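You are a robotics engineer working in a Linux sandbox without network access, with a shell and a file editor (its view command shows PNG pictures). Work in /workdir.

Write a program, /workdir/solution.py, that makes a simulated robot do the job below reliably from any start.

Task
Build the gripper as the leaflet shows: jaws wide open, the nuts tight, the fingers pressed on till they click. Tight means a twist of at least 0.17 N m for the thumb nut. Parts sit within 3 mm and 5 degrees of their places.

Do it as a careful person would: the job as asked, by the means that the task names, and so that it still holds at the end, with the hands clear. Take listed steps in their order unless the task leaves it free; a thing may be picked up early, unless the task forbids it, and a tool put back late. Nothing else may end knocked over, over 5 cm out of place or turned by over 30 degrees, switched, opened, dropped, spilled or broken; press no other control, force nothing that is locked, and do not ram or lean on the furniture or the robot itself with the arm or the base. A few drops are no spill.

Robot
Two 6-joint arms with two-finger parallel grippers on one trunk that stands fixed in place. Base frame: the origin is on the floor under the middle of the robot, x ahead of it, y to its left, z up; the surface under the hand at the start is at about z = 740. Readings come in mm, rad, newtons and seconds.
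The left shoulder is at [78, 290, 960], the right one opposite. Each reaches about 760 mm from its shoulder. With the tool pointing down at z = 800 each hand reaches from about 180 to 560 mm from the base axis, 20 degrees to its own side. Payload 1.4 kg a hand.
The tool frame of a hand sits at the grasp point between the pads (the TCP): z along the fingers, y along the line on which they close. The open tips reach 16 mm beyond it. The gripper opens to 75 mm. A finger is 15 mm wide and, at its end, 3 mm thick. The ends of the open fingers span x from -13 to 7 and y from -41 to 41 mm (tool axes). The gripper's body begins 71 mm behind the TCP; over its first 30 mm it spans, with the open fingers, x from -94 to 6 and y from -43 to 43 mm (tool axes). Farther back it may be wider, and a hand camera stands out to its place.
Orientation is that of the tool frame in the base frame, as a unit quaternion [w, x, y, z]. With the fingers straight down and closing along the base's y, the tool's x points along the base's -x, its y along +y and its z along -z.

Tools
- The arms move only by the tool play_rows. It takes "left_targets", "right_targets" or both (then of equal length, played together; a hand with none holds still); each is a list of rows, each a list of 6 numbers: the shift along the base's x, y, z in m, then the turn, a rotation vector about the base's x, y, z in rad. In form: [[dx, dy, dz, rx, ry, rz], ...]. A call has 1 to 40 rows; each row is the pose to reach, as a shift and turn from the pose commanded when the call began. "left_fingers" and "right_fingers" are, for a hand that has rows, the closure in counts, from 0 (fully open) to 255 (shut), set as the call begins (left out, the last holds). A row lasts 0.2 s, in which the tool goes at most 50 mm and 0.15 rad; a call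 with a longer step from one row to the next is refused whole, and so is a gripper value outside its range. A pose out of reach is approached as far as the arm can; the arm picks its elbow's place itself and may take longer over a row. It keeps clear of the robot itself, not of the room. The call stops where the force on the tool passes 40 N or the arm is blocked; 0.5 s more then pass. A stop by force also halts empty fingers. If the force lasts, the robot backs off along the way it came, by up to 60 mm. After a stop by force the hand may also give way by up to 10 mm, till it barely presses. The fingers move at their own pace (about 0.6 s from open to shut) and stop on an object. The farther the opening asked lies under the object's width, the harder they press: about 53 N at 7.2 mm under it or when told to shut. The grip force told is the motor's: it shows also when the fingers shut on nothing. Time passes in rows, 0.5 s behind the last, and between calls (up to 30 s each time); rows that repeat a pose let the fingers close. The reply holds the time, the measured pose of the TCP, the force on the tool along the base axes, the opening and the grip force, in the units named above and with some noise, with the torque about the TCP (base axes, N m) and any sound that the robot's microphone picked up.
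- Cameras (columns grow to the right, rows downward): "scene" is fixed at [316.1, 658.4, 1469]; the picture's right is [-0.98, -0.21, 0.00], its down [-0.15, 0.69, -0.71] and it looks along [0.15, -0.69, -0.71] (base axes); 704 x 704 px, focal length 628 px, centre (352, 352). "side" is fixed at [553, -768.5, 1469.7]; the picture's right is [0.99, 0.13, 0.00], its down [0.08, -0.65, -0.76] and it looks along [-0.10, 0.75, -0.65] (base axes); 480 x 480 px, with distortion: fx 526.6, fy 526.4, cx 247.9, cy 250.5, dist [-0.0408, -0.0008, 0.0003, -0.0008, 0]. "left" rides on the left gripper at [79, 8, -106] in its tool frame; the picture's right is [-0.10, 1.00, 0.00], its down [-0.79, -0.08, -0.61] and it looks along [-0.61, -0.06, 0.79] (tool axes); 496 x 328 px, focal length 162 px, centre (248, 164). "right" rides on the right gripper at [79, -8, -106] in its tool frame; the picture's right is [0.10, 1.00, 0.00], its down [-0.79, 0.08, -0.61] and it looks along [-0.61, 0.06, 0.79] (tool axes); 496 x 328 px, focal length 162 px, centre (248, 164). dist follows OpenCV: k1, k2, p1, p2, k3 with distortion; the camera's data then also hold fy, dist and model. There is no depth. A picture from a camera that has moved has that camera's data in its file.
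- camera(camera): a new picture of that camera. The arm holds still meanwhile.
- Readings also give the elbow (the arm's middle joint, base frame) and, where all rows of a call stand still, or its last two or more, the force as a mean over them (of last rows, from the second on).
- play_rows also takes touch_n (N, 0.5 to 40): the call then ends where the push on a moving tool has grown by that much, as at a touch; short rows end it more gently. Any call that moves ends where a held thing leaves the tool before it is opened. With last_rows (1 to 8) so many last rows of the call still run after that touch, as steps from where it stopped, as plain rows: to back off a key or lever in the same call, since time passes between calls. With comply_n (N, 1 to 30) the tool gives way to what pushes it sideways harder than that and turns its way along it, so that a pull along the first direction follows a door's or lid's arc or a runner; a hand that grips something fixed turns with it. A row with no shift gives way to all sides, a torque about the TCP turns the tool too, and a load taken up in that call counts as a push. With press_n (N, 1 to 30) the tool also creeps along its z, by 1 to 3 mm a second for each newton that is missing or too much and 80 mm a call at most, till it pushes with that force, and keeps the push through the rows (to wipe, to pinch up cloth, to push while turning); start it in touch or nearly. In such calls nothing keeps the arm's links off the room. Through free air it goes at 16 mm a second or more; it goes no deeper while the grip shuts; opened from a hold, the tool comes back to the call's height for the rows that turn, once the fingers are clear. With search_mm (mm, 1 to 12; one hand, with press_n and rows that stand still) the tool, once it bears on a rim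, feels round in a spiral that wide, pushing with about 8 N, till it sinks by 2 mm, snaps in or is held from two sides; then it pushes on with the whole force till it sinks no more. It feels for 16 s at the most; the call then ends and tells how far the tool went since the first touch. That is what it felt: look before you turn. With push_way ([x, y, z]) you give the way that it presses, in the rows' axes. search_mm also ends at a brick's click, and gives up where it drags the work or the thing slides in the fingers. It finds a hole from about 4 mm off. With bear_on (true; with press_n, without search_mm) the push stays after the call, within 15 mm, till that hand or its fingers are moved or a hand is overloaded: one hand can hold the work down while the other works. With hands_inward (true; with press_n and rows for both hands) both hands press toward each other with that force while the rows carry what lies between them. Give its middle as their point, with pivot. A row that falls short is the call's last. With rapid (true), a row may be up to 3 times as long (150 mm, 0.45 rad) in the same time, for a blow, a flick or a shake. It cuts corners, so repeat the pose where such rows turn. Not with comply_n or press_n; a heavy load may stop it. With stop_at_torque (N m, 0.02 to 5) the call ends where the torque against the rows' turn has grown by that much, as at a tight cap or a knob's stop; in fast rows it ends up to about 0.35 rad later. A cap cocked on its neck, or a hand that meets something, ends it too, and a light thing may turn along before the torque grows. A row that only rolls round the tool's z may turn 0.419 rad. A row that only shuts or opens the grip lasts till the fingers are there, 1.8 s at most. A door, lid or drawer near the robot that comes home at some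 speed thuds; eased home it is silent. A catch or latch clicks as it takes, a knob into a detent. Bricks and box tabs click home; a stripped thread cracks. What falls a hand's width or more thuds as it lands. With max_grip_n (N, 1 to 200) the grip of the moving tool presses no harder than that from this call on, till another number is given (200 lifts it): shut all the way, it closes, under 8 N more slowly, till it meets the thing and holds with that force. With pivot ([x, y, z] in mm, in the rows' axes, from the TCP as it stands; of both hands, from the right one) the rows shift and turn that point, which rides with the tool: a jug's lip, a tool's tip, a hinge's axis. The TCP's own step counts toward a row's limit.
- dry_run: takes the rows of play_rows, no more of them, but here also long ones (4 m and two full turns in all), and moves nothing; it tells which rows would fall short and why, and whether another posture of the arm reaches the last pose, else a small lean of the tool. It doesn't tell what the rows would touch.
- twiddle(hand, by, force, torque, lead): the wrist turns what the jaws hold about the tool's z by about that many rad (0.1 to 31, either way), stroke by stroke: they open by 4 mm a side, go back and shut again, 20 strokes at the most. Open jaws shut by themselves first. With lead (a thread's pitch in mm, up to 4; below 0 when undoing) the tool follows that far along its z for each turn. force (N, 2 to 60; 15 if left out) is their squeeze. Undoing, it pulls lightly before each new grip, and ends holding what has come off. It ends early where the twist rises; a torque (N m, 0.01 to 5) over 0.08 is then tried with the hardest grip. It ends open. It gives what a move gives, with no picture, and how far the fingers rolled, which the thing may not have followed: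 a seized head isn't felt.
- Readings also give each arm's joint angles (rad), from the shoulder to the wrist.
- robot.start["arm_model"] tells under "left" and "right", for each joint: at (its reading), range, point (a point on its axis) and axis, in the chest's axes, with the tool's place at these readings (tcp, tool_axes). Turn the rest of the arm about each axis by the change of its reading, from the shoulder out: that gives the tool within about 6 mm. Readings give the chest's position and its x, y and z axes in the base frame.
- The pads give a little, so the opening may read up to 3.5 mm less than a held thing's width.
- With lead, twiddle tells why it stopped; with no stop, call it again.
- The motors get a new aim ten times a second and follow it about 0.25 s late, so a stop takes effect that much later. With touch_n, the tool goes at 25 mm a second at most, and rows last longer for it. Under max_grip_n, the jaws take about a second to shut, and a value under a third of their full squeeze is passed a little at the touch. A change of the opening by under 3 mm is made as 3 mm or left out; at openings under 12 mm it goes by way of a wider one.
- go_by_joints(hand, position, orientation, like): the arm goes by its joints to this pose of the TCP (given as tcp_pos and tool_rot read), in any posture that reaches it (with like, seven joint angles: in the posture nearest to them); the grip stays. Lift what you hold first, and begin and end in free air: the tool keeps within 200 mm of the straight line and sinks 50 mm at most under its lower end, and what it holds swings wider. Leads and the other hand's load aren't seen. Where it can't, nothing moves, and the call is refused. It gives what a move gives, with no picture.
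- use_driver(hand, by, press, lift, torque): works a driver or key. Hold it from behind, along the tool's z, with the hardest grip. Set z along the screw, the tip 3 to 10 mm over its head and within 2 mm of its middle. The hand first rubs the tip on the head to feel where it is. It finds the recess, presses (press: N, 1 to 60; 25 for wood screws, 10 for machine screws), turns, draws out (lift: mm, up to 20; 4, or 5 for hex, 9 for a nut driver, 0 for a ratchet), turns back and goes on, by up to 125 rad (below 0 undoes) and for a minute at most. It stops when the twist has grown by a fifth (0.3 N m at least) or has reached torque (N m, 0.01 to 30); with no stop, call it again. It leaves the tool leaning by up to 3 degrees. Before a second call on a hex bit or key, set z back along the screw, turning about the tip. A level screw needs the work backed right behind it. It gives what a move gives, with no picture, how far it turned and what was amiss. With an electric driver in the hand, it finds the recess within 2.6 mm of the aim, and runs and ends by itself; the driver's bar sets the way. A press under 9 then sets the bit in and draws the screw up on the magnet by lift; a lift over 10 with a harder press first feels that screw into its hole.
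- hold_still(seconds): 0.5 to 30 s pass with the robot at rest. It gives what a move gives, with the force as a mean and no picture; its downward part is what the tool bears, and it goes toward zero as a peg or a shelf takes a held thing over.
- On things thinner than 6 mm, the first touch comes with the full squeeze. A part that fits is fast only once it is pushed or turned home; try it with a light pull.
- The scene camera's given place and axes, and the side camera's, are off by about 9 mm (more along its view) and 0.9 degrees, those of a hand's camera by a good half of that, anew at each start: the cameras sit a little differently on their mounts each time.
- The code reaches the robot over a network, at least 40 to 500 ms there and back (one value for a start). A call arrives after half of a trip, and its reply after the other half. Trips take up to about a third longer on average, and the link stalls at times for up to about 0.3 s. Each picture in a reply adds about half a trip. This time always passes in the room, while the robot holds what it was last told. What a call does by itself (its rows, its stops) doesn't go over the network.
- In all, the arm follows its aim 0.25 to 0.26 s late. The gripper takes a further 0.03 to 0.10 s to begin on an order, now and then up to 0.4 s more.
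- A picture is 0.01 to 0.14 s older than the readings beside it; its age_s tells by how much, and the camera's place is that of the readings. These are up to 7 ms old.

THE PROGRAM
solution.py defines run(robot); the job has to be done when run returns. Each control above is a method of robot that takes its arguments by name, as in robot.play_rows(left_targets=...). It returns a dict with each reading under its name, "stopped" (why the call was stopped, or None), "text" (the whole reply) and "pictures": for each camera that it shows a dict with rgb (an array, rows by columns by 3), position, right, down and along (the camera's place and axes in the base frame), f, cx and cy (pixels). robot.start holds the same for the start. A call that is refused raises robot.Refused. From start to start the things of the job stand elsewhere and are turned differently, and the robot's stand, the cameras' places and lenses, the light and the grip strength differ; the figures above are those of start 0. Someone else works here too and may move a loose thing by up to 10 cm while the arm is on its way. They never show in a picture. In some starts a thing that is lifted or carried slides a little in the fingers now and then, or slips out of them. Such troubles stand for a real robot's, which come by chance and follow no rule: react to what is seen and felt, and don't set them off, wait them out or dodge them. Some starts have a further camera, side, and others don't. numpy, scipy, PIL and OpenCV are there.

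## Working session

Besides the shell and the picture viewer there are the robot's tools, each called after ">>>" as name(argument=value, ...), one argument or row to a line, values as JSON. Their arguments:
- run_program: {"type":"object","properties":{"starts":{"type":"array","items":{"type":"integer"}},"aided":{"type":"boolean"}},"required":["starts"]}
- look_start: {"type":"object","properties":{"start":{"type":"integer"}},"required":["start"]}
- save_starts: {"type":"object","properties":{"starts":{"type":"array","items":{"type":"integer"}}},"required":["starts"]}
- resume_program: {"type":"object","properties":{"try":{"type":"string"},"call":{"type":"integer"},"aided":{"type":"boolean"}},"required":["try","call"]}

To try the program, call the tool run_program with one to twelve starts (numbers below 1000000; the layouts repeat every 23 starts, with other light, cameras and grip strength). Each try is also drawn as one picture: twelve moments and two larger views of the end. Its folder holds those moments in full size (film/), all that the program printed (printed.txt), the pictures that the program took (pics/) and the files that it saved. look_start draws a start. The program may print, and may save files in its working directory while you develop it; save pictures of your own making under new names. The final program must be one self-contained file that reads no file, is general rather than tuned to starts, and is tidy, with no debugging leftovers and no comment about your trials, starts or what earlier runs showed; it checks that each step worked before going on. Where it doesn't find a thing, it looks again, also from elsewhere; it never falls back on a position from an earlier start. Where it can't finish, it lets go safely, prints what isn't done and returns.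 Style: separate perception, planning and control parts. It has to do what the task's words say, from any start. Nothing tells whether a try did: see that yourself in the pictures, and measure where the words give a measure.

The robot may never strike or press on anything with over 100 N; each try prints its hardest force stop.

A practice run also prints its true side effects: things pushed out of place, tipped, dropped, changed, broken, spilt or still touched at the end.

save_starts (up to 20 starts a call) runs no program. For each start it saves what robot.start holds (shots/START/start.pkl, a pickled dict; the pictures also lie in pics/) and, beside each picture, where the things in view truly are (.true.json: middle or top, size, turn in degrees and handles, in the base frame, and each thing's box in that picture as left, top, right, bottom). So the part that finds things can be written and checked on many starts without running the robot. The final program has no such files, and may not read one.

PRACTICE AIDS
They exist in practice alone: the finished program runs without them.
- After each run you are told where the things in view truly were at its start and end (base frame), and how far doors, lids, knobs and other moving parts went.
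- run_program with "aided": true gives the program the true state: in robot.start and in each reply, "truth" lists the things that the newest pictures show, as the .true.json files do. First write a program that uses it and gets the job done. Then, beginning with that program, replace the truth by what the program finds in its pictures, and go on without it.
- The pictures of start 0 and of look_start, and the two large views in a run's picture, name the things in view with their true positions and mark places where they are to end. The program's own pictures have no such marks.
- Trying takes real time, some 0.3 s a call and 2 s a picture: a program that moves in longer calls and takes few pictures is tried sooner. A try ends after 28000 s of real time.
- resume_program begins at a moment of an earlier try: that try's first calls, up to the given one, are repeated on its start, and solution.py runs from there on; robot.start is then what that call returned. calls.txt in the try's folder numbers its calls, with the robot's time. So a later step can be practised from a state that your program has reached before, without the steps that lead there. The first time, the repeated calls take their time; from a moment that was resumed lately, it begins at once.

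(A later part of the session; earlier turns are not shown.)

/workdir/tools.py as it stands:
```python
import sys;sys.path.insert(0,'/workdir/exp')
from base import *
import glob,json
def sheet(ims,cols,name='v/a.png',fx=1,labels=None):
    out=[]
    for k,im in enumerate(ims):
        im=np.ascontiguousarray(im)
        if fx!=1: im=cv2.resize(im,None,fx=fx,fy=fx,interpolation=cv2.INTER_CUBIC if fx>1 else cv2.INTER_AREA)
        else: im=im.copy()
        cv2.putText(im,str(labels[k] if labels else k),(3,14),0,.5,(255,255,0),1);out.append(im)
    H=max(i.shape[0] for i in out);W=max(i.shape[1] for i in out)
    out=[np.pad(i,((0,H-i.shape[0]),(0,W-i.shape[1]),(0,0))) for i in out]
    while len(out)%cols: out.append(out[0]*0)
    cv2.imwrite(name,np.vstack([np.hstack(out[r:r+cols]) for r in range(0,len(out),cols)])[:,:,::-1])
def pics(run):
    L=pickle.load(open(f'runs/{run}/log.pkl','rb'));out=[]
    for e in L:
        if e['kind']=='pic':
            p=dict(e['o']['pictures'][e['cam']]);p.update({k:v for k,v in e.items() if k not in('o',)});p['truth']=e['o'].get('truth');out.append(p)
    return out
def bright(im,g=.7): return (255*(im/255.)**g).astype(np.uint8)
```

```bash
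cd /workdir && cat src/45_detect.py src/50_world.py
```

```text
# ======================================================================================
# Perception, part 2: finding things in a picture without knowing where they are.
# ======================================================================================

WORK_AREA = ((150, 900), (-720, 720))


def paint(picture, bodies, corner=(0, 0), size=None):
    """An image of the bodies' materials (0 elsewhere), drawn from the lowest solid to the highest."""
    image = np.zeros(picture.free.shape if size is None else size[::-1], np.uint8)
    solids = [(apply(frame, corners), material) for shape, frame in bodies for corners, material in shape.solids]
    for corners, material in sorted(solids, key=lambda solid: solid[0][:, 2].max()):
        pixels = np.clip(picture.project(corners) - corner, -2000, 2000)
        cv2.fillConvexPoly(image, cv2.convexHull(np.rint(16 * pixels).astype(np.int32)), int(material), cv2.LINE_8, 4)
    return image


def grown(mask, pixels):
    return cv2.dilate(mask, cv2.getStructuringElement(cv2.MORPH_ELLIPSE, (2 * pixels + 1,) * 2))


def crop(image, corner, size):
    return cv2.warpAffine(image, np.float32([[1, 0, -corner[0]], [0, 1, -corner[1]]]), tuple(int(n) for n in size), flags=cv2.INTER_NEAREST)


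def slide(picture, open_area, bodies, frame, reach):
    """Slide the bodies over the table, by at most `reach` pixels, to where their colours are. Gives score and pose."""
    placed = [(shape, frame @ offset) for shape, offset in bodies]
    pixels = np.concatenate([picture.project(apply(at, shape.corners)) for shape, at in placed])
    corner = np.floor(pixels.min(0)).astype(int)
    size = np.ceil(pixels.max(0)).astype(int) - corner + 1
    if size.max() > 600:
        return -np.inf, frame
    labels = paint(picture, placed, corner, tuple(size))
    window, score = (corner - reach, size + 2 * reach), 0
    for material in np.unique(labels[labels > MATERIAL["steel"]]):
        if material == MATERIAL["plate"]:
            votes = -0.5 * crop(picture.likeness("dark"), *window)
        else:
            votes = 2 * crop(picture.likeness(MATERIALS[material]), *window) - 1
        score = score + cv2.matchTemplate(votes * crop(open_area, *window), np.float32(labels == material), cv2.TM_CCORR)
    _, best, _, place = cv2.minMaxLoc(score)
    middle = apply(placed[0][1], placed[0][0].middle)
    moved = picture.on_plane(picture.project(middle) + place - reach, middle[2])
    return best, shifted(frame, moved - middle)


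def blobs(picture, material, open_area, smallest, largest):
    """Patches of a material on the table, with an area between two bounds in square mm: (place, pixels, radius)."""
    mask = np.uint8(picture.likeness(material) * open_area > 0.5)
    count, labels, stats, centres = cv2.connectedComponentsWithStats(mask)
    found = []
    for index in 1 + np.flatnonzero(stats[1:, cv2.CC_STAT_AREA] >= 12):
        place = picture.on_plane(centres[index], TABLE_Z + 10)
        depth = apply(inverse(picture.camera), place)[2]
        area = stats[index, cv2.CC_STAT_AREA] * (depth / picture.f) ** 2
        if smallest < area < largest and all(low < value < high for value, (low, high) in zip(place, WORK_AREA)):
            found.append((place, stats[index, cv2.CC_STAT_AREA], int(stats[index, 2:4].max() / 2)))
    return sorted(found, key=lambda blob: -blob[1])


def on_table(frame, shift, height, tilt, turn):
    """Covariance, in the frame's own axes, of a thing that lies on the table."""
    axes = np.kron(np.eye(2), frame[:3, :3].T)
    return axes @ spread((shift, shift, height), (tilt, tilt, turn)) @ axes.T


def stands_on_table(picture, bodies):
    """Whether the table, and not the leaflet with its drawings of the same parts, is seen around the bodies."""
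    mask = np.uint8(paint(picture, bodies) > 0)
    ring = (grown(mask, 5) > grown(mask, 2)) & (picture.free > 0)
    return ring.any() and np.mean(picture.likeness("table")[ring]) > 0.45


def find_parts(picture, known, kinds):
    """The loose parts that the picture shows besides the `known` bodies: a list of (kind, index of its rest, fit)."""
    found = []
    open_area = np.float32(grown(paint(picture, known + picture.hand), 2) == 0)
    for material in dict.fromkeys(SHAPES[kind].material for kind in kinds):
        tried = []
        while True:
            patches = [blob for blob in blobs(picture, material, open_area, 130, 2600 if material == "dark" else 9000)
                       if all(norm(blob[0] - place) > 4 for place in tried)]
            if not patches:
                break
            place, pixels, radius = patches[0]
            tried.append(place)
            guesses = []
            for kind in (kind for kind in kinds if SHAPES[kind].material == material):
                for index, (lying, period) in enumerate(RESTS[kind]):
                    turns = np.arange(0, period - 0.01, (15 if period > 1 else 7.5) * DEG) if period else [0]
                    slid = [slide(picture, open_area, [(SHAPES[kind], np.eye(4))], pose((*place[:2], 0), rot_z(turn)) @ lying, radius)
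                            for turn in turns]
                    guesses += [(score, kind, index, frame) for score, frame in sorted(slid, key=lambda g: -g[0])[:2]]
            guesses.sort(key=lambda guess: -guess[0])
            fits = []
            for score, kind, index, frame in guesses[:6]:
                if score > max(0.2 * pixels, 0.6 * guesses[0][0]):
                    turn = 8 if RESTS[kind][index][1] else 0.01
                    fit = fit_pose(picture, [(SHAPES[kind], np.eye(4))], frame, on_table(frame, 6, 2.5, 0.7, turn), known, reaches=(4, 3, 2))
                    fits.append((fit.agreement + 0.3 * score / guesses[0][0] - 0.1 * (index > (kind == "finger")), kind, index, fit))
            if fits:
                _, kind, index, fit = max(fits, key=lambda entry: entry[0])
                body = [(SHAPES[kind], fit.pose)]
                if fit.good(0.75 if material == "dark" else 0.55) and stands_on_table(picture, body):
                    found.append((kind, index, fit))
                    open_area *= grown(paint(picture, body), 2) == 0
    return found


def find_palm(picture, assembly, others=(), near=None):
    """Search for the palm with the parts that are on it, near a pose or anywhere."""
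    open_area = np.float32(grown(paint(picture, picture.hand), 2) == 0)
    if near is None:
        places = [place for place, _, _ in blobs(picture, "dark", open_area, 500, 3500)]
        seeds = [pose((*place[:2], TABLE_Z), rot_z(turn * DEG)) @ pose((-52, 0, 0)) for place in places for turn in range(0, 360, 12)]
        reach, doubt = 15, (3, 1)
    else:
        seeds = [raised(near, height) @ pose(rotation=rot_z(turn * DEG)) for turn in range(-42, 43, 6) for height in (-10, 10)]
        reach, doubt = 130, (12, 3.5)
    guesses = []
    for seed in seeds:
        pixels = int(min(100, reach * picture.f / norm(seed[:3, 3] - picture.camera[:3, 3])))
        guesses.append(slide(picture, open_area, assembly, seed, pixels))
    guesses.sort(key=lambda guess: -guess[0])
    fits = [fit_pose(picture, assembly, frame, on_table(frame, 10, *doubt, 6), others, search=8, reaches=(8, 6, 4, 3, 2)) for _, frame in guesses[:6]]
    return max(fits, key=lambda fit: fit.agreement * (fit.samples > 60), default=Fit(np.eye(4), None))


# ======================================================================================
# Perception, part 3: what is known of the table, and how far off the arms' readings are.
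# ======================================================================================

ARM_ERRORS = np.r_[np.array([15, 15, 15, 40, 40, 40]) / 1000, 3, 3, 3, np.ones(3) * 1.5 * DEG]
ARM_NOISE = np.r_[np.array([1.2, 1.2, 1.2, 2, 2, 2]) / 1000, 0.25, 0.25, 0.25, np.ones(3) * 0.1 * DEG]


def fit_mount(arm):
    """Find the true place of a hand's camera from its view of the hand's own jaws."""
    data = arm.robot.camera(camera=arm.name)["pictures"][arm.name]
    picture, bodies = Picture(data, arm.mount), hand_bodies(arm.side, arm.opening)
    axes = np.eye(6)
    axes[:3, :3], axes[:3, 3:] = arm.mount[:3, :3], np.cross(np.eye(3), arm.mount[:3, 3])
    prior = axes @ spread((3, 3, 6), 0.35) @ axes.T
    tries = [fit_pose(picture, bodies, pose(arm.mount[:3, 2] * depth), prior, search=16, reaches=(8, 5, 3)) for depth in range(-12, 13, 6)]
    fit = fit_pose(picture, bodies, max(tries, key=lambda fit: fit.agreement).pose, prior, reaches=(3, 3))
    return inverse(fit.pose) @ arm.mount, fit.agreement


class Calibration:
    """A Kalman filter over the palm's place on the table (x, y, turn) and the errors of both arms."""

    def __init__(self, arms):
        self.slices = {arm: slice(3 + 12 * i, 15 + 12 * i) for i, arm in enumerate(arms)}
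        self.state = np.zeros(3 + 12 * len(arms))
        self.covariance = np.diag(np.r_[np.zeros(3), np.tile(ARM_ERRORS, len(arms))] ** 2)

    def palm(self, state=None):
        x, y, turn = (self.state if state is None else state)[:3]
        return pose((x, y, TABLE_Z), rot_z(turn))

    def move_palm(self, frame):
        """Take the palm to be at about this pose, with no trust in it."""
        self.state[:3] = *frame[:2, 3], heading(frame[:, 0])
        self.covariance[:3], self.covariance[:, :3] = 0, 0
        self.unsettle(40)

    def unsettle(self, shift):
        """The palm may have been pushed by about so many mm."""
        self.covariance[:3, :3] += np.diag([shift, shift, shift / 80]) ** 2

    def update(self, arm, seen, covariance):
        """Take in the palm's pose in the frame of the arm's camera."""
        def miss(state):
            return untwist(inverse(arm.tool(state[self.slices[arm]]) @ arm.mount @ seen) @ self.palm(state))

        state = self.state
        for _ in range(2):
            now = miss(state)
            slope = np.array([miss(state + step) - now for step in 1e-4 * np.eye(len(state))]).T / 1e-4
            wobble = slope[:, self.slices[arm]] * ARM_NOISE
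            total = slope @ self.covariance @ slope.T + wobble @ wobble.T + 4 * covariance
            gain = self.covariance @ slope.T @ np.linalg.inv(total)
            news = now + slope @ (self.state - state)
            state = self.state - gain @ news
        surprise = news @ np.linalg.solve(total, news)
        if surprise < 40:
            self.state, self.covariance = state, self.covariance - gain @ slope @ self.covariance
            for each, part in self.slices.items():
                each.errors = state[part]
        return surprise


class Part:
    """A part of the kit. Its pose is in the base frame while it is loose, and in the palm's once it is fitted."""

    def __init__(self, kind, frame, lying=0):
        self.kind, self.pose, self.lying = kind, frame, lying
        self.shape = SHAPES[kind]

    def middle(self):
        return apply(self.pose, self.shape.middle)


class World:
    def __init__(self, arms):
        self.calibration = Calibration(arms)
        self.loose, self.fitted, self.fixtures = [], [], []

    @property
    def palm(self):
        return self.calibration.palm()

    def assembly(self, kinds=tuple(SHAPES)):
        return [(PALM, np.eye(4))] + [(part.shape, part.pose) for part in self.fitted if part.kind in kinds]

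    def bodies(self, without=None):
        palm = self.palm
        return ([(PALM, palm)] + [(part.shape, palm @ part.pose) for part in self.fitted if part is not without]
                + [(part.shape, part.pose) for part in self.loose if part is not without] + self.fixtures)

    def see_palm(self, arm, picture, others=()):
        """The palm's pose as this picture shows it, or None. It also refines the calibration."""
        palm, firm = self.palm, self.assembly(("wheel", "keeper", "nut"))
        others = list(others) + [(part.shape, palm @ part.pose) for part in self.fitted if part.kind not in ("wheel", "keeper", "nut")]
        fit = fit_pose(picture, firm, palm, spread(3, 1), others, search=5, reaches=(5, 3, 2))
        if not fit.good(0.7, 50):
            fit = max(fit, find_palm(picture, self.assembly(), near=palm), key=lambda fit: fit.agreement)
        if not fit.good(0.6, 50):
            return None
        seen = inverse(picture.camera) @ fit.pose
        if self.calibration.update(arm, seen, fit.covariance) >= 40:
            self.calibration.move_palm(fit.pose)
            self.calibration.update(arm, seen, fit.covariance)
        picture.camera, picture.hand = arm.tool() @ arm.mount, hand_bodies(arm.side, arm.opening, arm.tool())
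        log("palm", arm.name, round(fit.agreement, 2), fit.samples, untwist(inverse(self.palm) @ picture.camera @ seen) * (1, 1, 1, 57, 57, 57), BIAS[0])
        return picture.camera @ seen
```

```bash
cd /workdir && cat src/55_plan.py src/60_arm.py
```

```text
# ======================================================================================
# Planning: grips, free space, and the way of a part from where it lies to where it goes.
# ======================================================================================

PAD_CENTRE = np.array([-0.5, 0.0, 10.5])
HOVER = 50.0


def box_points(*ranges, spacing=16.0):
    """Points on the surface of a box."""
    axes = [np.linspace(low, high, 2 + int((high - low) / spacing)) for low, high in ranges]
    grid = np.array(list(itertools.product(*axes)))
    return grid[((grid == grid.min(0)) | (grid == grid.max(0))).any(1)]


JAW_POINTS = JAWS[1].edges[::2, :3]
JAW_POINTS = np.r_[JAW_POINTS[JAW_POINTS[:, 2] > -50], JAWS[1].corners]
BODY_POINTS = np.concatenate([box_points((-30, 6), (-50, 50), (-70, -63)), box_points((-94, 6), (-43, 43), (-101, -71)),
                              box_points((-94, 6), (-52, 52), (-230, -101), spacing=30)])
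CAMERA_POINTS = 17 * np.array([p / norm(p) for p in box_points((-1, 1), (-1, 1), (-1, 1), spacing=1.5)]) + (84, 0, -112)


def jaw_points(opening):
    return np.r_[JAW_POINTS + (0, opening / 2, 0), JAW_POINTS * (1, -1, 1) - (0, opening / 2, 0)]


def body_points(side):
    return np.r_[BODY_POINTS, CAMERA_POINTS + (0, 8 * side, 0)]


class Terrain:
    """A map of the heights of some bodies over the table, one cell a millimetre."""

    ORIGIN, SIZE = np.array([0.0, -800.0]), (1000, 1600)

    def __init__(self, bodies):
        heights = np.zeros(self.SIZE, np.uint8)
        for corners in sorted((apply(frame, corners) for shape, frame in bodies for corners, _ in shape.solids), key=lambda c: c[:, 2].max()):
            cells = np.rint(16 * (corners[:, :2] - self.ORIGIN)[:, ::-1]).astype(np.int32)
            cv2.fillConvexPoly(heights, cv2.convexHull(cells), int(np.clip(2 * (corners[:, 2].max() - TABLE_Z), 0, 255)), cv2.LINE_8, 4)
        self._grown = {0: heights}

    def room(self, places):
        """The distance from each place on the table to the nearest body."""
        cells = np.rint(places - self.ORIGIN).astype(int)
        return cv2.distanceTransform(np.uint8(self._grown[0] == 0), cv2.DIST_L2, 5)[cells[:, 0], cells[:, 1]]

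    def clearance(self, tools, points, margin):
        """For each tool pose: the least height of the points over what lies within `margin` of them."""
        if margin not in self._grown:
            self._grown[margin] = grown(self._grown[0], margin)
        places = (tools[:, :3].astype(np.float32) @ np.c_[points, np.ones(len(points))].T.astype(np.float32))
        x, y = (np.clip(places[:, i] - self.ORIGIN[i] + 0.5, 0, self.SIZE[i] - 1).astype(int) for i in (0, 1))
        return (places[:, 2] - TABLE_Z - 0.5 * self._grown[margin][x, y]).min(1)


class Grip:
    """A way to hold a part: the tool's pose in the part's frame, the width between the jaws, and a cost."""

    def __init__(self, tool, width, cost):
        self.tool, self.width, self.cost = tool, width, cost


def make_grips(kind, holds):
    """All the ways of approach that keep the hand off the part.

    A hold is a point, a closing direction, a width, a cost, and the height in the part's frame down to which the jaws
    reach (None: the middle of the pads comes to the point)."""
    grips, outline = [], SHAPES[kind].edges[:, :3]
    for point, closing, width, cost, floor in holds:
        for sign, pitch in itertools.product((1, -1), range(-180, 180, 5) if floor is None else range(-55, 56, 5)):
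            across = sign * np.array(closing, float)
            axes = np.array([np.cross(across, -UP), across, -UP]).T @ rot_y(pitch * DEG)
            tool = pose(point - axes @ PAD_CENTRE, axes)
            if floor is not None:
                tool = raised(tool, floor - apply(tool, JAW_POINTS)[:, 2].min())
            x, y, z = apply(inverse(tool), outline).T
            beside_jaw = (z < 16.5) & (x < 7) & (x > np.interp(z, (-62, -8.8, 4, 15.6), (-61, -24, -16, -4.5)))
            if z.min() > -58 and not (beside_jaw & (np.abs(y) > width / 2 + 0.7)).any():
                grips.append(Grip(tool, width, cost))
    return grips


X_AXIS, Y_AXIS = (1, 0, 0), (0, 1, 0)
GRIPS = {kind: make_grips(kind, holds) for kind, holds in {
    "wheel": [((0, 0, 6), Y_AXIS, 20, 0, 0), ((0, 0, 6), Y_AXIS, 20, 4, None)],
    "pinion": [((0, 0, 6), rot_z(15 * DEG)[1], 34, 0, 0)],
    "rack": [((-46, 0, 20), Y_AXIS, 9.6, 0, 15), ((-46, 0, 27), X_AXIS, 11.6, 1, 23)] + [((x, 0, 6), Y_AXIS, 24, 2, 0) for x in (-14.5, 9, 32.5)],
    "keeper": [((x, 0, 3), Y_AXIS, 31, abs(x) / 10, 0) for x in (0, -15, 15)],
    "nut": [((0, 0, 9), Y_AXIS, 24, 0, 0), ((0, 0, 9), Y_AXIS, 24, 4, None)],
    "finger": [((0, -8, 12), X_AXIS, 20, 0, 5), ((0, 12, 50), Y_AXIS, 16, 1, None), ((0, 0, 10), Y_AXIS, 42, 2, None)],
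    "pad": [((0, 0, 14), closing, width, cost, floor) for closing, width in ((X_AXIS, 20), (Y_AXIS, 24)) for cost, floor in ((0, 0), (4, None))],
}.items()}


def turns(count):
    return [pose(rotation=rot_z(2 * math.pi * i / count)) for i in range(count)]


# The turns in a part's own frame after which it is the same part.
SYMMETRIES = {"wheel": turns(24), "pinion": turns(12), "rack": turns(1), "keeper": turns(2), "nut": turns(24), "finger": turns(1), "pad": turns(2)}


def posture_costs(arm, tools):
    """How awkward each tool pose is for the arm, down there and hovering above; infinite if out of reach."""
    above = tools.copy()
    above[..., 2, 3] += HOVER
    joints = arm.solve(tools)
    room = np.minimum(leeway(joints), leeway(arm.solve(above)))
    return np.where(room > 0.05, 3 * ramp(room, 0.35, 0.05) ** 2 + 0.1 * joints[..., 5] ** 2 + 0.5 * joints[..., 4] ** 2, np.inf)


def grip_costs(arm, terrain, frames, grips, gape, steepest):
    """The cost of each grip (columns) on a part at each pose (rows), with the jaws open by `gape` beyond its width."""
    tools = np.array(frames)[:, None] @ np.array([grip.tool for grip in grips])[None]
    tilt = np.arccos(np.clip(-tools[..., 2, 2], -1, 1))
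    costs = np.full(tilt.shape, np.inf)
    level = (tilt < steepest + 0.02) & (np.abs(tools[..., 2, 1]) < 0.15)
    costs[level] = posture_costs(arm, tools[level]) + (tilt[level] / (25 * DEG)) ** 2
    widths = np.array([grip.width for grip in grips])
    for width in set(widths):
        chosen = np.isfinite(costs) & (widths == width)
        jaws = jaw_points(width + gape)
        tight, roomy = (terrain.clearance(tools[chosen], jaws, margin) for margin in (1, 4))
        body = terrain.clearance(tools[chosen], body_points(arm.side), 10)
        costs[chosen] += np.where((tight > -0.6) & (body > 4), 1.5 * ramp(roomy, -0.6, -3) + 2 * ramp(body, 15, 4), np.inf)
    return costs


class Move:
    """One arm takes a part, with its frame taken as `start`, by a grip and brings it to the pose `goal`."""

    def __init__(self, cost, arm=None, grip=None, start=None, goal=None):
        self.cost, self.arm, self.grip, self.start, self.goal = cost, arm, grip, start, goal


def move_costs(arm, terrain, kind, starts, goals, steepest, goal_costs=0.0):
    """The cost of taking (rows) and best leaving the part with each grip (columns), and each grip's best goal."""
    grips = GRIPS[kind]
    leaving = grip_costs(arm, terrain, goals, grips, 6, steepest) + np.reshape(goal_costs, (-1, 1))
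    usable = np.flatnonzero(np.isfinite(leaving).any(0))
    totals = np.full((len(starts), len(grips)), np.inf)
    if len(usable):
        totals[:, usable] = grip_costs(arm, terrain, starts, [grips[i] for i in usable], 12, 55 * DEG)
    return totals + leaving.min(0) + [grip.cost for grip in grips], leaving.argmin(0)


def best_move(arms, terrain, kind, starts, goals, steepest, goal_costs=0.0):
    """The cheapest move by one of the arms from one of the `starts` to one of the `goals`."""
    best = Move(np.inf)
    for arm in arms:
        totals, goal = move_costs(arm, terrain, kind, starts, goals, steepest, goal_costs)
        start, grip = np.unravel_index(totals.argmin(), totals.shape)
        if totals[start, grip] < best.cost:
            best = Move(totals[start, grip], arm, GRIPS[kind][grip], starts[start], goals[goal[grip]])
    return best


def free_spots(terrain, radius, wishes):
    """For each wished place, the nearest one on the table that is free for `radius` all round."""
    grid = np.array(list(itertools.product(range(260, 561, 15), range(-520, 521, 15))))
    grid = grid[terrain.room(grid) > radius]
    return [pose((*grid[norm(grid - wish, axis=1).argmin()], 0)) for wish in wishes if len(grid)]


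RELAY_PLACES = [(440, 300), (440, -300), (390, 150), (390, -150), (470, 0)]


def plan_relay(arms, terrain, part, goals, steepest):
    """The best move that stands a part on the table from where one further move brings it to one of the `goals`."""
    spots = free_spots(terrain, norm(part.shape.high[:2] - part.shape.low[:2]) / 2 + 22, RELAY_PLACES)
    places = [spot @ turn @ rest(part.kind, UPRIGHT) for spot in spots for turn in turns(18)]
    onward = np.min([move_costs(arm, terrain, part.kind, places, goals, steepest)[0].min(1) for arm in arms], 0)
    if len(SYMMETRIES[part.kind]) > 2:
        onward = np.repeat(onward.reshape(len(spots), -1).min(1), 18)
    elif len(SYMMETRIES[part.kind]) == 2:
        onward = np.tile(onward.reshape(len(spots), 2, -1).min(1), 2).ravel()
    usable = np.flatnonzero(np.isfinite(onward))
    if not len(usable):
        return Move(np.inf)
    starts = [part.pose @ turn for turn in SYMMETRIES[part.kind]]
    return best_move(arms, terrain, part.kind, starts, [places[i] for i in usable], 55 * DEG, 2 * onward[usable])


def transit(arm, terrain, goal, load=np.zeros((0, 3))):
    """A joint path to `goal`, arched by the shoulder as much as the hand and its load need to stay clear."""
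    points = np.r_[jaw_points(arm.opening)[::3], body_points(arm.side), load]
    start, change = arm.joints, goal - arm.joints
    way = displacement(arm.place_of(start), arm.place_of(goal))
    count = 2 + int(max(norm(way[:3]) / 38, norm(way[3:]) / 0.12, np.abs(change).max() / 0.12))
    shares = np.linspace(0, 1, count + 3)
    ends = terrain.clearance(np.array([arm.place_of(start), arm.place_of(goal)]), points, 15).min()
    for arch in np.arange(0, 0.6, 0.06):
        path = start + change * ramp(shares, 0.1 * (arch > 0), 1 - 0.1 * (arch > 0))[:, None]
        path[:, 1] -= arch * ramp(np.minimum(shares, 1 - shares), 0, 0.25)
        if terrain.clearance(np.array([arm.place_of(joints) for joints in path]), points, 15).min() > min(20, ends - 2):
            break
    return list(path[1:])


def viewpoint(arm, terrain, point, distance, tilt=0.0, roll=0.0, lean=0.0):
    """The tool pose nearest to the wished angles from which the camera has `point` well in view."""
    sight = arm.mount[:3, 3] + distance * np.array([-0.3, 0, 0.954])
    angles = np.array(list(itertools.product(range(-20, 61, 10), range(-100, 101, 20), (-20, 0, 20)))) * DEG
    tools = np.array([tool_at(arm.side, point, *each) @ pose(-sight) for each in angles])
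    costs = posture_costs(arm, tools) + (((angles - (tilt, roll, lean)) / (0.25, 0.5, 0.2)) ** 2).sum(1)
    costs[terrain.clearance(tools, np.r_[jaw_points(arm.opening), body_points(arm.side)], 20) < 30] = np.inf
    return tools[costs.argmin()] if np.isfinite(costs.min()) else None


# ======================================================================================
# Control, part 1: one arm with soft, sticky joints, its hand and its camera.
# ======================================================================================

FRICTION = np.array([6, 25, 13, 13, 11, 12]) / 1000
SAG = np.array([0, 4, 3.5, 0, 0, 0]) / 1000
BACKLASH = np.array([2.5, 0, 0, 0, 2.5, 0]) / 1000
STIFFNESS = np.array([80, 80, 80, 12, 10, 10]) * 1000.0
RUN_UP = np.array([-18, 0, 0, 0, 36, -24]) / 1000
RUN_UP_HEIGHT = 24.0
WIDEST = 75.0


class Arm:
    """Poses that go in and out are true ones: `errors` holds the offsets of the joints and of the tool."""

    def __init__(self, robot, name):
        self.robot, self.name, self.side = robot, name, SIDES[name]
        self.errors, self.direction = np.zeros(12), np.zeros(6)
        self.lead = {1: FRICTION - SAG, -1: -FRICTION - SAG}
        self.read(robot.start)
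        self.mount = inverse(self.tool()) @ camera_pose(robot.start["pictures"][name])
        self.command, self.in_step = self.tool(), False

    def read(self, reply):
        angles, side = reply[self.name + "_joint angles"], self.side
        rounded = np.array([-side * angles[0], angles[1], angles[3], angles[4], side * (angles[5] - math.pi / 2), -side * angles[6]])
        miss = reply[self.name + "_tcp_pos"] - forward(side, rounded)[:3, 3]
        self.joints = rounded + np.linalg.lstsq(jacobian(side, rounded)[:3], miss, rcond=0.05)[0]
        self.opening = reply[self.name + "_grip_width"]
        self.force = np.array(reply.get(self.name + "_mean force", reply[self.name + "_ft_force"]))
        self.torque = np.array(reply[self.name + "_ft_torque"])
        self.stopped, self.text = reply.get("stopped"), reply.get("text", "")

    def tool(self, errors=None):
        errors = self.errors if errors is None else errors
        return forward(self.side, self.joints + errors[:6] - BACKLASH * self.direction) @ twist(errors[6:])

    def solve(self, tools):
        return backward(self.side, tools @ inverse(twist(self.errors[6:]))) - self.errors[:6]

    def place_of(self, joints):
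        return forward(self.side, joints + self.errors[:6]) @ twist(self.errors[6:])

    def picture(self):
        tool = self.tool()
        picture = Picture(self.robot.camera(camera=self.name)["pictures"][self.name], tool @ self.mount)
        picture.hand = hand_bodies(self.side, self.opening, tool)
        return picture

    def deflection(self, force, torque=(0, 0, 0)):
        """How far the joints' commands must lead for the tool to exert a force in N and a torque in N m."""
        return jacobian(self.side, self.joints).T @ np.r_[force, 1000 * np.asarray(torque)] / STIFFNESS

    def guess_command(self):
        """After a call that moved the command by itself: infer it from the motors' load."""
        self.command, self.in_step = forward(self.side, self.joints - self.deflection(self.force, self.torque)), False

    def get_in_step(self):
        """In free air: give an absolute command, so that the command is known exactly again."""
        if not self.in_step:
            here = forward(self.side, self.joints - SAG)
            x, y, z, w = Rotation.from_matrix(here[:3, :3]).as_quat().tolist()
            try:
                self.read(self.robot.go_by_joints(hand=self.name, position=here[:3, 3].tolist(), orientation=[w, x, y, z]))
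                self.command, self.in_step = here, True
            except self.robot.Refused:
                self.guess_command()

    def play(self, poses, opening=None, **options):
        """Send commanded poses as rows. Tells whether all of them were played."""
        rows, last = [], self.command
        for goal in poses:
            step = displacement(last, goal)
            count = 1 + int(max(norm(step[:3]) / 48, norm(step[3:]) / 0.145))
            rows, last = rows + [blend(last, goal, (i + 1) / count) for i in range(count)], goal
        if opening is not None:
            options[self.name + "_fingers"] = int(np.clip(round(255 * (1 - opening / WIDEST)), 0, 255))
        for first in range(0, len(rows), 40):
            chunk = rows[first:first + 40]
            options[self.name + "_targets"] = [(displacement(self.command, row) / (1000, 1000, 1000, 1, 1, 1)).tolist() for row in chunk]
            self.read(self.robot.play_rows(**options))
            self.command = chunk[-1]
            if self.stopped:
                self.guess_command()
                return False
        return True

    def follow(self, path, opening=None, pushes=None):
        """Move the joints through a path, one row each; the commands lead by the friction and by the `pushes` in N."""
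        last, lead, poses = self.joints - BACKLASH * self.direction, -SAG, []
        for joints, push in zip(path, pushes or [0] * len(path)):
            moving = np.abs(joints - last) > 5e-4
            self.direction = np.where(moving, np.sign(joints - last), self.direction)
            lead = np.where(moving, np.where(self.direction > 0, self.lead[1], self.lead[-1]), lead)
            poses.append(forward(self.side, joints + BACKLASH * self.direction + lead + (self.deflection(-push * UP) if push else 0)))
            last = joints
        return self.play(poses, opening)

    def line(self, target, start=None, step=35.0):
        """The joint path of a straight move."""
        start = self.tool() if start is None else start
        way = displacement(start, target)
        count = 1 + int(max(norm(way[:3]) / step, norm(way[3:]) / 0.11))
        return self.reachable([blend(start, target, (i + 1) / count) for i in range(count)])

    def reachable(self, tools):
        path = self.solve(np.array(tools))
        return [joints for joints, room in zip(path, leeway(path + self.errors[:6])) if room > -0.1]

    def descent(self, target, clear, beyond=0.0):
        """A joint path down onto a pose. All joints have a run-up, and from the height `clear` on it is straight."""
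        heights = np.r_[np.linspace(clear + RUN_UP_HEIGHT, clear, 5), np.linspace(clear, -beyond, 2 + int((clear + beyond) / 6))[1:]]
        path = self.solve(np.array([raised(target, height) for height in heights]))
        path += RUN_UP * ramp(heights, clear, clear + RUN_UP_HEIGHT)[:, None]
        return list(path[~np.isnan(path).any(1)])

    def land(self, target, clear=0.0, beyond=0.0, lead_in=None, opening=None):
        """Come down on a pose in one steady move, which lets the joints slide rather than stick and slip."""
        path = self.descent(target, clear, beyond)
        if lead_in is None:
            lead_in = self.line(self.place_of(path[0]))
        return self.follow(lead_in + path + path[-1:], opening)

    def learn_friction(self, target):
        """After a landing in free air: take part of each joint's miss into its lead."""
        miss = np.clip(self.joints - BACKLASH * self.direction - self.solve(target), -0.008, 0.008)
        for sign in (1, -1):
            self.lead[sign] = self.lead[sign] - 0.25 * np.nan_to_num(miss) * (self.direction == sign)

    def overtravel(self):
        """How far to aim beyond a contact to be sure of a light push in spite of the shoulder's friction."""
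        return 0.024 * norm((self.tool()[:3, 3] - shoulder(self.side))[:2])

    def press(self, force):
        """Push straight down, harder and harder."""
        pushes = list(np.linspace(5, force, 2 + int(force / 4))) + [force] * 2
        return self.follow([self.joints - BACKLASH * self.direction] * len(pushes), pushes=pushes)

    def set_jaws(self, opening):
        """Open or shut with the arm relaxed, so that it can give way to what the jaws meet."""
        return self.follow([self.joints - BACKLASH * self.direction] * 3, opening)
```

```bash
cd /workdir && cat src/70_skills.py exp/e5.py exp/rig.py build.py dev.py
```

```text
# ======================================================================================
# Control, part 2: looking, picking and placing.
# ======================================================================================

# Height over its seat at which a part first needs to be in line, and at which it is clear of everything.
ENTRY = {"wheel": (11.8, 30), "pinion": (13.5, 18), "rack": (12, 17), "keeper": (15.6, 20), "nut": (9.6, 14), "finger": (14.9, 19), "pad": (22.8, 27)}
CALIBRATION_VIEWS = [(230, 0, 0, 0), (200, 0, 60, 0), (200, 0, -60, 0), (170, 30, 0, 20), (170, 30, 0, -20), (170, 0, 0, 0)]


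class Trouble(Exception):
    """A step did not work out; the table has to be looked at anew."""


class Load:
    """A part in a hand, with its pose in the tool frame."""

    def __init__(self, part, frame, width):
        self.part, self.pose, self.width = part, frame, width

    def points(self):
        return apply(self.pose, self.part.shape.edges[::4, :3])


class Handler:
    def __init__(self, robot):
        self.robot = robot
        self.arms = [Arm(robot, name) for name in SIDES]
        self.world = World(self.arms)
        self.load = None

    def terrain(self, without=None):
        return Terrain(self.world.bodies(without))

    def path_to(self, arm, goal):
        for other in self.arms:
            if other is not arm and other.tool()[0, 3] > 230:
                self.park(other)
        arm.get_in_step()
        return transit(arm, self.terrain(), goal, *([self.load.points()] if self.load else []))

    def travel(self, arm, tool, opening=None):
        path = self.path_to(arm, arm.solve(tool))
        if not arm.follow(path + path[-1:], opening):
            raise Trouble(arm.stopped)

    def hover(self, arm, tool, opening=None):
        """Go to a pose in free air and land on it precisely."""
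        if not arm.land(tool, lead_in=self.path_to(arm, arm.descent(tool, 0)[0]), opening=opening):
            raise Trouble(arm.stopped)
        arm.learn_friction(tool)
        log("hover", displacement(tool, arm.tool()) * (1, 1, 1, 57, 57, 57), (arm.joints - BACKLASH * arm.direction - arm.solve(tool)) * 1000)

    def park(self, arm):
        arm.get_in_step()
        arm.follow(transit(arm, self.terrain(), arm.solve(tool_at(arm.side, (170, 525 * arm.side, 950)))), WIDEST)

    def calibrate(self, arm):
        for distance, *angles in CALIBRATION_VIEWS:
            tool = viewpoint(arm, self.terrain(), self.world.palm[:3, 3] + DECK * UP, distance, *np.array(angles) * DEG)
            if tool is not None:
                self.travel(arm, tool)
                picture = arm.picture()
                keep("cal", picture, arm=arm.name)
                self.world.see_palm(arm, picture)

    def see_part(self, arm, part):
        picture = arm.picture()
        turn = 6 if RESTS[part.kind][part.lying][1] else 0.01
        fit = fit_pose(picture, [(part.shape, np.eye(4))], part.pose, on_table(part.pose, 10, 2, 0.5, turn), self.world.bodies(part), search=20, reaches=(6, 4, 2))
        keep("part", picture, arm=arm.name, bodies=[(part.kind, fit.pose)])
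        log("part", part.kind, fit.agreement, fit.samples, displacement(part.pose, fit.pose) * (1, 1, 1, 57, 57, 57))
        return fit, picture.camera[:3, 3]

    def pick(self, part, move):
        arm, grip = move.arm, move.grip
        part.pose = move.start
        self.hover(arm, raised(part.pose @ grip.tool, HOVER), WIDEST)
        lowest = apply(part.pose @ grip.tool, JAW_POINTS)[:, 2].min() - TABLE_Z
        fit, eye = self.see_part(arm, part)
        part.pose = fit.pose
        for _ in range(4):
            target = part.pose @ grip.tool
            arm.land(target, clear=14, beyond=arm.overtravel() if lowest < 2.5 else 0, opening=grip.width + 14)
            if lowest < 2.5:
                sight = part.middle() - eye
                rise = arm.tool()[2, 3] - target[2, 3] + lowest
                part.pose = shifted(part.pose, sight * rise / sight[2])
                log("touch", rise)
            miss = target[:3, :3].T @ displacement(part.pose @ grip.tool, arm.tool())[:3]
            log("landed", miss, arm.force)
            if abs(miss[1]) < 3 and norm(miss[::2]) < 2.2:
                break
        arm.set_jaws(0)
        frame = inverse(arm.tool()) @ part.pose
        frame[1, 3] = inverse(grip.tool)[1, 3]
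        log("closed", arm.opening, grip.width, displacement(inverse(grip.tool), frame) * (1, 1, 1, 57, 57, 57))
        self.world.loose.remove(part)
        self.load = Load(part, frame, arm.opening)
        self.rise(arm)

    def rise(self, arm):
        arm.follow(arm.line(raised(arm.tool(), HOVER), step=20))

    def let_go(self, arm):
        arm.set_jaws(self.load.width + 8)
        self.load = None
        self.rise(arm)

    def see_load(self, arm, picture):
        load, tool = self.load, arm.tool()
        level = tool @ load.pose
        doubt = on_table(level, 1.5, 0.3 if load.part.kind in ("wheel", "pinion", "nut", "pad") else 1.5, 1, 2)
        fit = fit_pose(picture, [(load.part.shape, np.eye(4))], level, doubt, search=5, reaches=(4, 3, 2))
        log("load", fit.agreement, fit.samples, displacement(load.pose, inverse(tool) @ fit.pose) * (1, 1, 1, 57, 57, 57))
        load.pose = inverse(tool) @ fit.pose
        return fit

    def see_both(self, arm):
        picture = arm.picture()
        load = self.load
        palm = self.world.see_palm(arm, picture, [(load.part.shape, arm.tool() @ load.pose)])
        self.see_load(arm, picture)
        keep("both", picture, arm=arm.name, bodies=[("palm", palm), (load.part.kind, arm.tool() @ load.pose)] + [(p.kind, palm @ p.pose) for p in self.world.fitted])
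        return palm, picture

    def put_down(self, arm, goal):
        part = self.load.part
        self.hover(arm, raised(goal @ inverse(self.load.pose), 30))
        picture = arm.picture()
        self.see_load(arm, picture)
        keep("load", picture, arm=arm.name, bodies=[(part.kind, arm.tool() @ self.load.pose)])
        arm.land(goal @ inverse(self.load.pose), beyond=arm.overtravel())
        landed = arm.tool() @ self.load.pose
        log("put", displacement(goal, landed) * (1, 1, 1, 57, 57, 57))
        part.pose, part.lying = pose((*landed[:2, 3], goal[2, 3]), goal[:3, :3]), 0 if part.kind != "finger" else 2
        self.world.loose.append(part)
        self.let_go(arm)


RESUME = None
def setup(robot):
    H = Handler(robot); W = H.world
    for t in robot.truth:
        k = NAME.get(t['name'])
        at = pose((*t['centre'][:2], 0), rot_z(t['yaw'] * DEG))
        if k == 'palm': W.calibration.move_palm(raised(at, TABLE_Z))
        elif k and k != 'finger': W.loose.append(Part(k, at @ RESTS[k][0][0]))
    for arm in H.arms:
        H.park(arm)
        arm.mount, a = fit_mount(arm); log('mount', a)
    data = robot.camera(camera='scene')['pictures']['scene']; pic = Picture(data, camera_pose(data)); keep('scene', pic)
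    f = find_palm(pic, W.assembly()); shift = (W.palm - f.pose)[:3, 3] * (1, 1, 0)
    for k, r, fit in find_parts(pic, [(PALM, f.pose)], ['finger', 'nut', 'pinion']):
        p = Part(k, shifted(fit.pose, shift), r)
        if all(norm((p.middle() - q.middle())[:2]) > 20 for q in W.loose): W.loose.append(p); log('found', k, r, p.middle())
    for arm in H.arms:
        H.calibrate(arm); log(arm.errors * np.r_[[1000] * 6, 1, 1, 1, 57, 57, 57], W.calibration.state[:3])
    return H
RACK = pose((8.5, 24.5, DECK), rot_z(math.pi)); FINGER = pose((-46, 12.5, 20)); PAD = pose((0, 12, 38.2))
def slots(W, kind):
    S = {'wheel': [pose((x, y, DECK)) for x, y in STUDS], 'pinion': [pose((0, 0, DECK), rot_z(2 * DEG))], 'rack': [RACK, HALF_TURN @ RACK],
         'keeper': [pose((0, s * STUDS[0][1], 24)) for s in (1, -1)], 'nut': [pose((x, y, 30)) for x, y in STUDS],
         'finger': [p.pose @ FINGER for p in W.fitted if p.kind == 'rack'], 'pad': [p.pose @ PAD for p in W.fitted if p.kind == 'finger']}[kind]
    return [s for s in S if all(p.kind != kind or gap(p.pose, s) > 15 for p in W.fitted)]
STEEP = dict(wheel=30, pinion=30, rack=20, keeper=20, nut=1, finger=10, pad=15)
def run(robot):
    try: main(Spy(robot))
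    except Exception: traceback.print_exc(file=__import__('sys').stdout)
    dump()
def see_host(H, palm, picture, kind, slot):
    W = H.world; hk = {'rack': 'pinion', 'finger': 'rack', 'pad': 'finger'}.get(kind)
    if not hk: return slot
    host = min((p for p in W.fitted if p.kind == hk), key=lambda p: gap(p.pose @ (FINGER if kind == 'finger' else np.eye(4)), slot))
    doubt = {'pinion': spread(.15, (.1, .1, 8)), 'rack': spread((3, .4, .2), (.3, .2, .3)), 'finger': spread((2, .7, .7), (1, 1, 1))}[hk]
    others = [(PALM, palm)] + [(p.shape, palm @ p.pose) for p in W.fitted if p is not host] + [(H.load.part.shape, picture.hand[-1][1] @ H.load.pose)]
    fit = fit_pose(picture, [(host.shape, np.eye(4))], palm @ host.pose, doubt, others, reaches=(4, 3, 2))
    log('host', hk, fit.agreement, fit.samples, untwist(inverse(palm @ host.pose) @ fit.pose) * (1, 1, 1, 57, 57, 57))
    old, host.pose = host.pose, inverse(palm) @ fit.pose
    if kind == 'rack':
        x = 5.4 + wrap(9.0 - 15 * wrap(heading(host.pose[:, 0]), 30 * DEG) - 5.4, TOOTH_PITCH); log('rack x', x)
        return pose((x * np.sign(slot[1, 3]), *slot[1:3, 3]), slot[:3, :3])
    return host.pose @ inverse(old) @ slot
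def insert(H, arm, slot):
    W = H.world; part = H.load.part; kind = part.kind
    entry, clear = ENTRY[kind]; U = (1, 1, 1, 57, 57, 57)
    H.hover(arm, raised(W.palm @ slot @ inverse(H.load.pose), clear + 5))
    palm, picture = H.see_both(arm); slot = see_host(H, palm, picture, kind, slot)
    rel = lambda: displacement(slot, inverse(palm) @ arm.tool() @ H.load.pose) * U
    for attempt in range(6):
        arm.land(raised(palm @ slot @ inverse(H.load.pose), entry), clear - entry, beyond=arm.overtravel())
        log('peck', rel(), arm.force)
        if rel()[2] < entry - 3.5:
            path = arm.line(raised(arm.tool(), -rel()[2] - arm.overtravel()), step=6); arm.follow(path + path[-1:] * 2)
            log('seated', rel(), arm.force)
            if rel()[2] < 2.5 or kind in ('finger', 'pad', 'nut'): break
        palm, picture = H.see_both(arm); log('seen', rel())
        if kind == 'nut': break
        slot = see_host(H, palm, picture, kind, slot)
    else: raise Trouble('no luck')
    if kind == 'nut':
        checkpoint(H, H.robot); raise Trouble('nut')
    if kind in ('finger', 'pad'):
        for force in (12, 20, 28, 36):
            arm.press(force); log('press', force, rel(), arm.force)
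    part.pose = slot; W.fitted.append(part)
    H.let_go(arm)
def main(robot):
    H = restore(robot, RESUME) if RESUME else setup(robot); W = H.world
    for kind in ('wheel', 'pinion', 'rack', 'keeper', 'finger', 'pad', 'nut'):
        checkpoint(H, robot)
        while slots(W, kind):
            t0 = time.time()
            goals = [W.palm @ s @ S for s in slots(W, kind) for S in SYMMETRIES[kind]]
            for part in sorted((p for p in W.loose if p.kind == kind), key=lambda p: min(norm(p.middle() - shoulder(s)) for s in (1, -1)) - 1000 * getattr(p, 'relayed', 0)):
                T = H.terrain(part)
                move = best_move(H.arms, T, kind, [part.pose @ S for S in SYMMETRIES[kind]], goals, STEEP[kind] * DEG); direct = np.isfinite(move.cost)
                if not direct: move = plan_relay(H.arms, T, part, goals, STEEP[kind] * DEG)
                if np.isfinite(move.cost): break
            else: log('no plan', kind); break
            arm = move.arm; tilt = lambda f: round(math.degrees(math.acos(-(f @ move.grip.tool)[2, 2] * .99999)))
            log('==', kind, arm.name, 'direct' if direct else 'relay', move.cost, 'tilt', tilt(move.start), tilt(move.goal), 'w', move.grip.width, 'cpu', time.time() - t0)
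            slot = inverse(W.palm) @ move.goal
            H.pick(part, move)
            if direct: insert(H, arm, slot)
            else: H.put_down(arm, move.goal); part.relayed = 1


# ---------------------------------------------------------------- development only
import pickle, time, traceback
np.set_printoptions(precision=2, suppress=True, linewidth=200)
LOG = []
NOW = [0.0]
def log(*a):
    print("%4.0f" % NOW[0], *[round(float(x), 2) if isinstance(x, (float, np.floating)) else x for x in a], flush=True)
class Spy:
    def __init__(s, robot):
        s.r, s.start, s.Refused, s.truth, s.n = robot, robot.start, robot.Refused, robot.start.get("truth"), 0
    def __getattr__(s, name):
        def call(**kw):
            t0 = time.time(); o = getattr(s.r, name)(**kw)
            s.n += 1
            NOW[0] = o.get("time_s", NOW[0])
            if o.get("truth"): s.truth = o["truth"]
            LOG.append(dict(name=name, kw=kw, o={k: v for k, v in o.items() if k != "pictures"}, n=s.n, t0=t0, t1=time.time()))
            if o.get("stopped"): log("STOP", name, o["stopped"])
            extra = [k for k in o if k not in KEYS and not k.startswith(("left", "right"))]
            if extra: log("call", s.n, name, str({k: o[k] for k in extra})[:250])
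            return o
        return call
KEYS = {"arm_model", "stopped", "text", "time_s", "chest position", "chest axes", "truth", "pictures", "taken"}
NAME = {'guide wheel': 'wheel', 'pinion': 'pinion', 'toothed rack': 'rack', 'keeper strip': 'keeper', 'thumb nut': 'nut', 'gripper finger': 'finger', 'finger pad': 'pad', 'gripper palm': 'palm'}
SHOTS = []
def keep(tag, picture, **kw):
    SHOTS.append(dict(tag=tag, rgb=picture.rgb.astype(np.uint8), camera=picture.camera, f=picture.f, cx=picture.centre[0] + .5, cy=picture.centre[1] + .5, free=np.packbits(picture.free), time=NOW[0], **kw))
def dump():
    pickle.dump(dict(log=LOG, shots=SHOTS), open("log.pkl", "wb"))
def checkpoint(H, robot, **kw):
    for a in H.arms: a.robot = None
    H.robot = None
    shapes = {}
    for p in H.world.loose + H.world.fitted + ([H.load.part] if H.load else []): p.shape = None
    import copyreg
    pickle.dump(flat(H) | kw, open("state%d.pkl" % robot.n, "wb"))
    for p in H.world.loose + H.world.fitted + ([H.load.part] if H.load else []): p.shape = SHAPES[p.kind]
    for a in H.arms: a.robot = robot
    H.robot = robot
    log("checkpoint", robot.n)
def flat(H):
    W = H.world
    return dict(arms=[dict(vars(a)) for a in H.arms], cal=(W.calibration.state, W.calibration.covariance), loose=[dict(vars(p)) for p in W.loose], fitted=[dict(vars(p)) for p in W.fitted],
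                load=H.load and (dict(vars(H.load.part)), H.load.pose, H.load.width))
def restore(robot, name):
    D = pickle.load(open(name, "rb"))
    def part(d):
        p = Part.__new__(Part); vars(p).update(d); p.shape = SHAPES[p.kind]; return p
    H = Handler.__new__(Handler); H.robot = robot; H.arms = []
    for d in D["arms"]:
        a = Arm.__new__(Arm); vars(a).update(d); a.robot = robot; H.arms.append(a)
    H.world = W = World(H.arms); W.calibration.state, W.calibration.covariance = D["cal"]
    W.loose, W.fitted = [part(d) for d in D["loose"]], [part(d) for d in D["fitted"]]
    H.load = D["load"] and Load(part(D["load"][0]), *D["load"][1:])
    robot.n = int(name.split("state")[-1][:-4])
    return H
import sys,glob
src=''.join(open(f).read() for f in sorted(glob.glob('/workdir/src/[0-9]*.py')))
if sys.argv[1:]: src+=open('/workdir/exp/rig.py').read()+''.join(open(f).read() for f in sys.argv[1:])
compile(src,'solution.py','exec');open('/workdir/solution.py','w').write(src);print(len(src.splitlines()),'lines')
import glob,pickle,json,sys
def source(upto='99',skip=()):
    return ''.join(open(f).read() for f in sorted(glob.glob('/workdir/src/[0-9]*.py')) if f.split('/')[-1][:2]<=upto and f.split('/')[-1][:2] not in skip)
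for _f in sorted(glob.glob('/workdir/src/[0-9]*.py')): exec(compile(open(_f).read(),_f,'exec'))
np.set_printoptions(precision=2,suppress=True,linewidth=200)
def log(*a): print(*a)
import tools
from tools import sheet,bright,pics
def given(p): return pose(p['position'],np.array([p['right'],p['down'],p['along']]).T)
def draw(pic,bodies,others=(),fx=4,box=None,pad=12,creases=True,gamma=.7):
    o=Outline(pic,bodies,others,creases)
    if box is None:
        px=np.concatenate([pic.project(apply(f,s.corners)) for s,f in bodies])
        H,W=pic.free.shape
        x0,y0=np.clip(px.min(0)-pad,0,[W-20,H-20]).astype(int);x1,y1=np.clip(px.max(0)+pad,[x0+20,y0+20],[W,H]).astype(int)
    else: x0,y0,x1,y1=box
    if fx>50: fx=fx/max(x1-x0,y1-y0)
    im=cv2.resize(bright(pic.rgb[y0:y1,x0:x1],gamma),None,fx=fx,fy=fx,interpolation=cv2.INTER_CUBIC)
    for p,c in zip(o.pixels,o.contour):
        u=((p-[x0,y0]+.5)*fx-.5)*16
        cv2.circle(im,(int(u[0]),int(u[1])),18,(255,255,255) if c else (0,0,255),-1,cv2.LINE_AA,4)
    return im
def shots(run):
    D=pickle.load(open(f'runs/{run}/log.pkl','rb'));out=[]
    for s in D['shots']:
        p=Picture(s,s['camera']);p.free=np.unpackbits(s['free'])[:p.free.size].reshape(p.free.shape);s['pic']=p;out.append(s)
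    return out
def calls(run): return pickle.load(open(f'runs/{run}/log.pkl','rb'))['log']
SH_=dict(SHAPES,palm=PALM)
```

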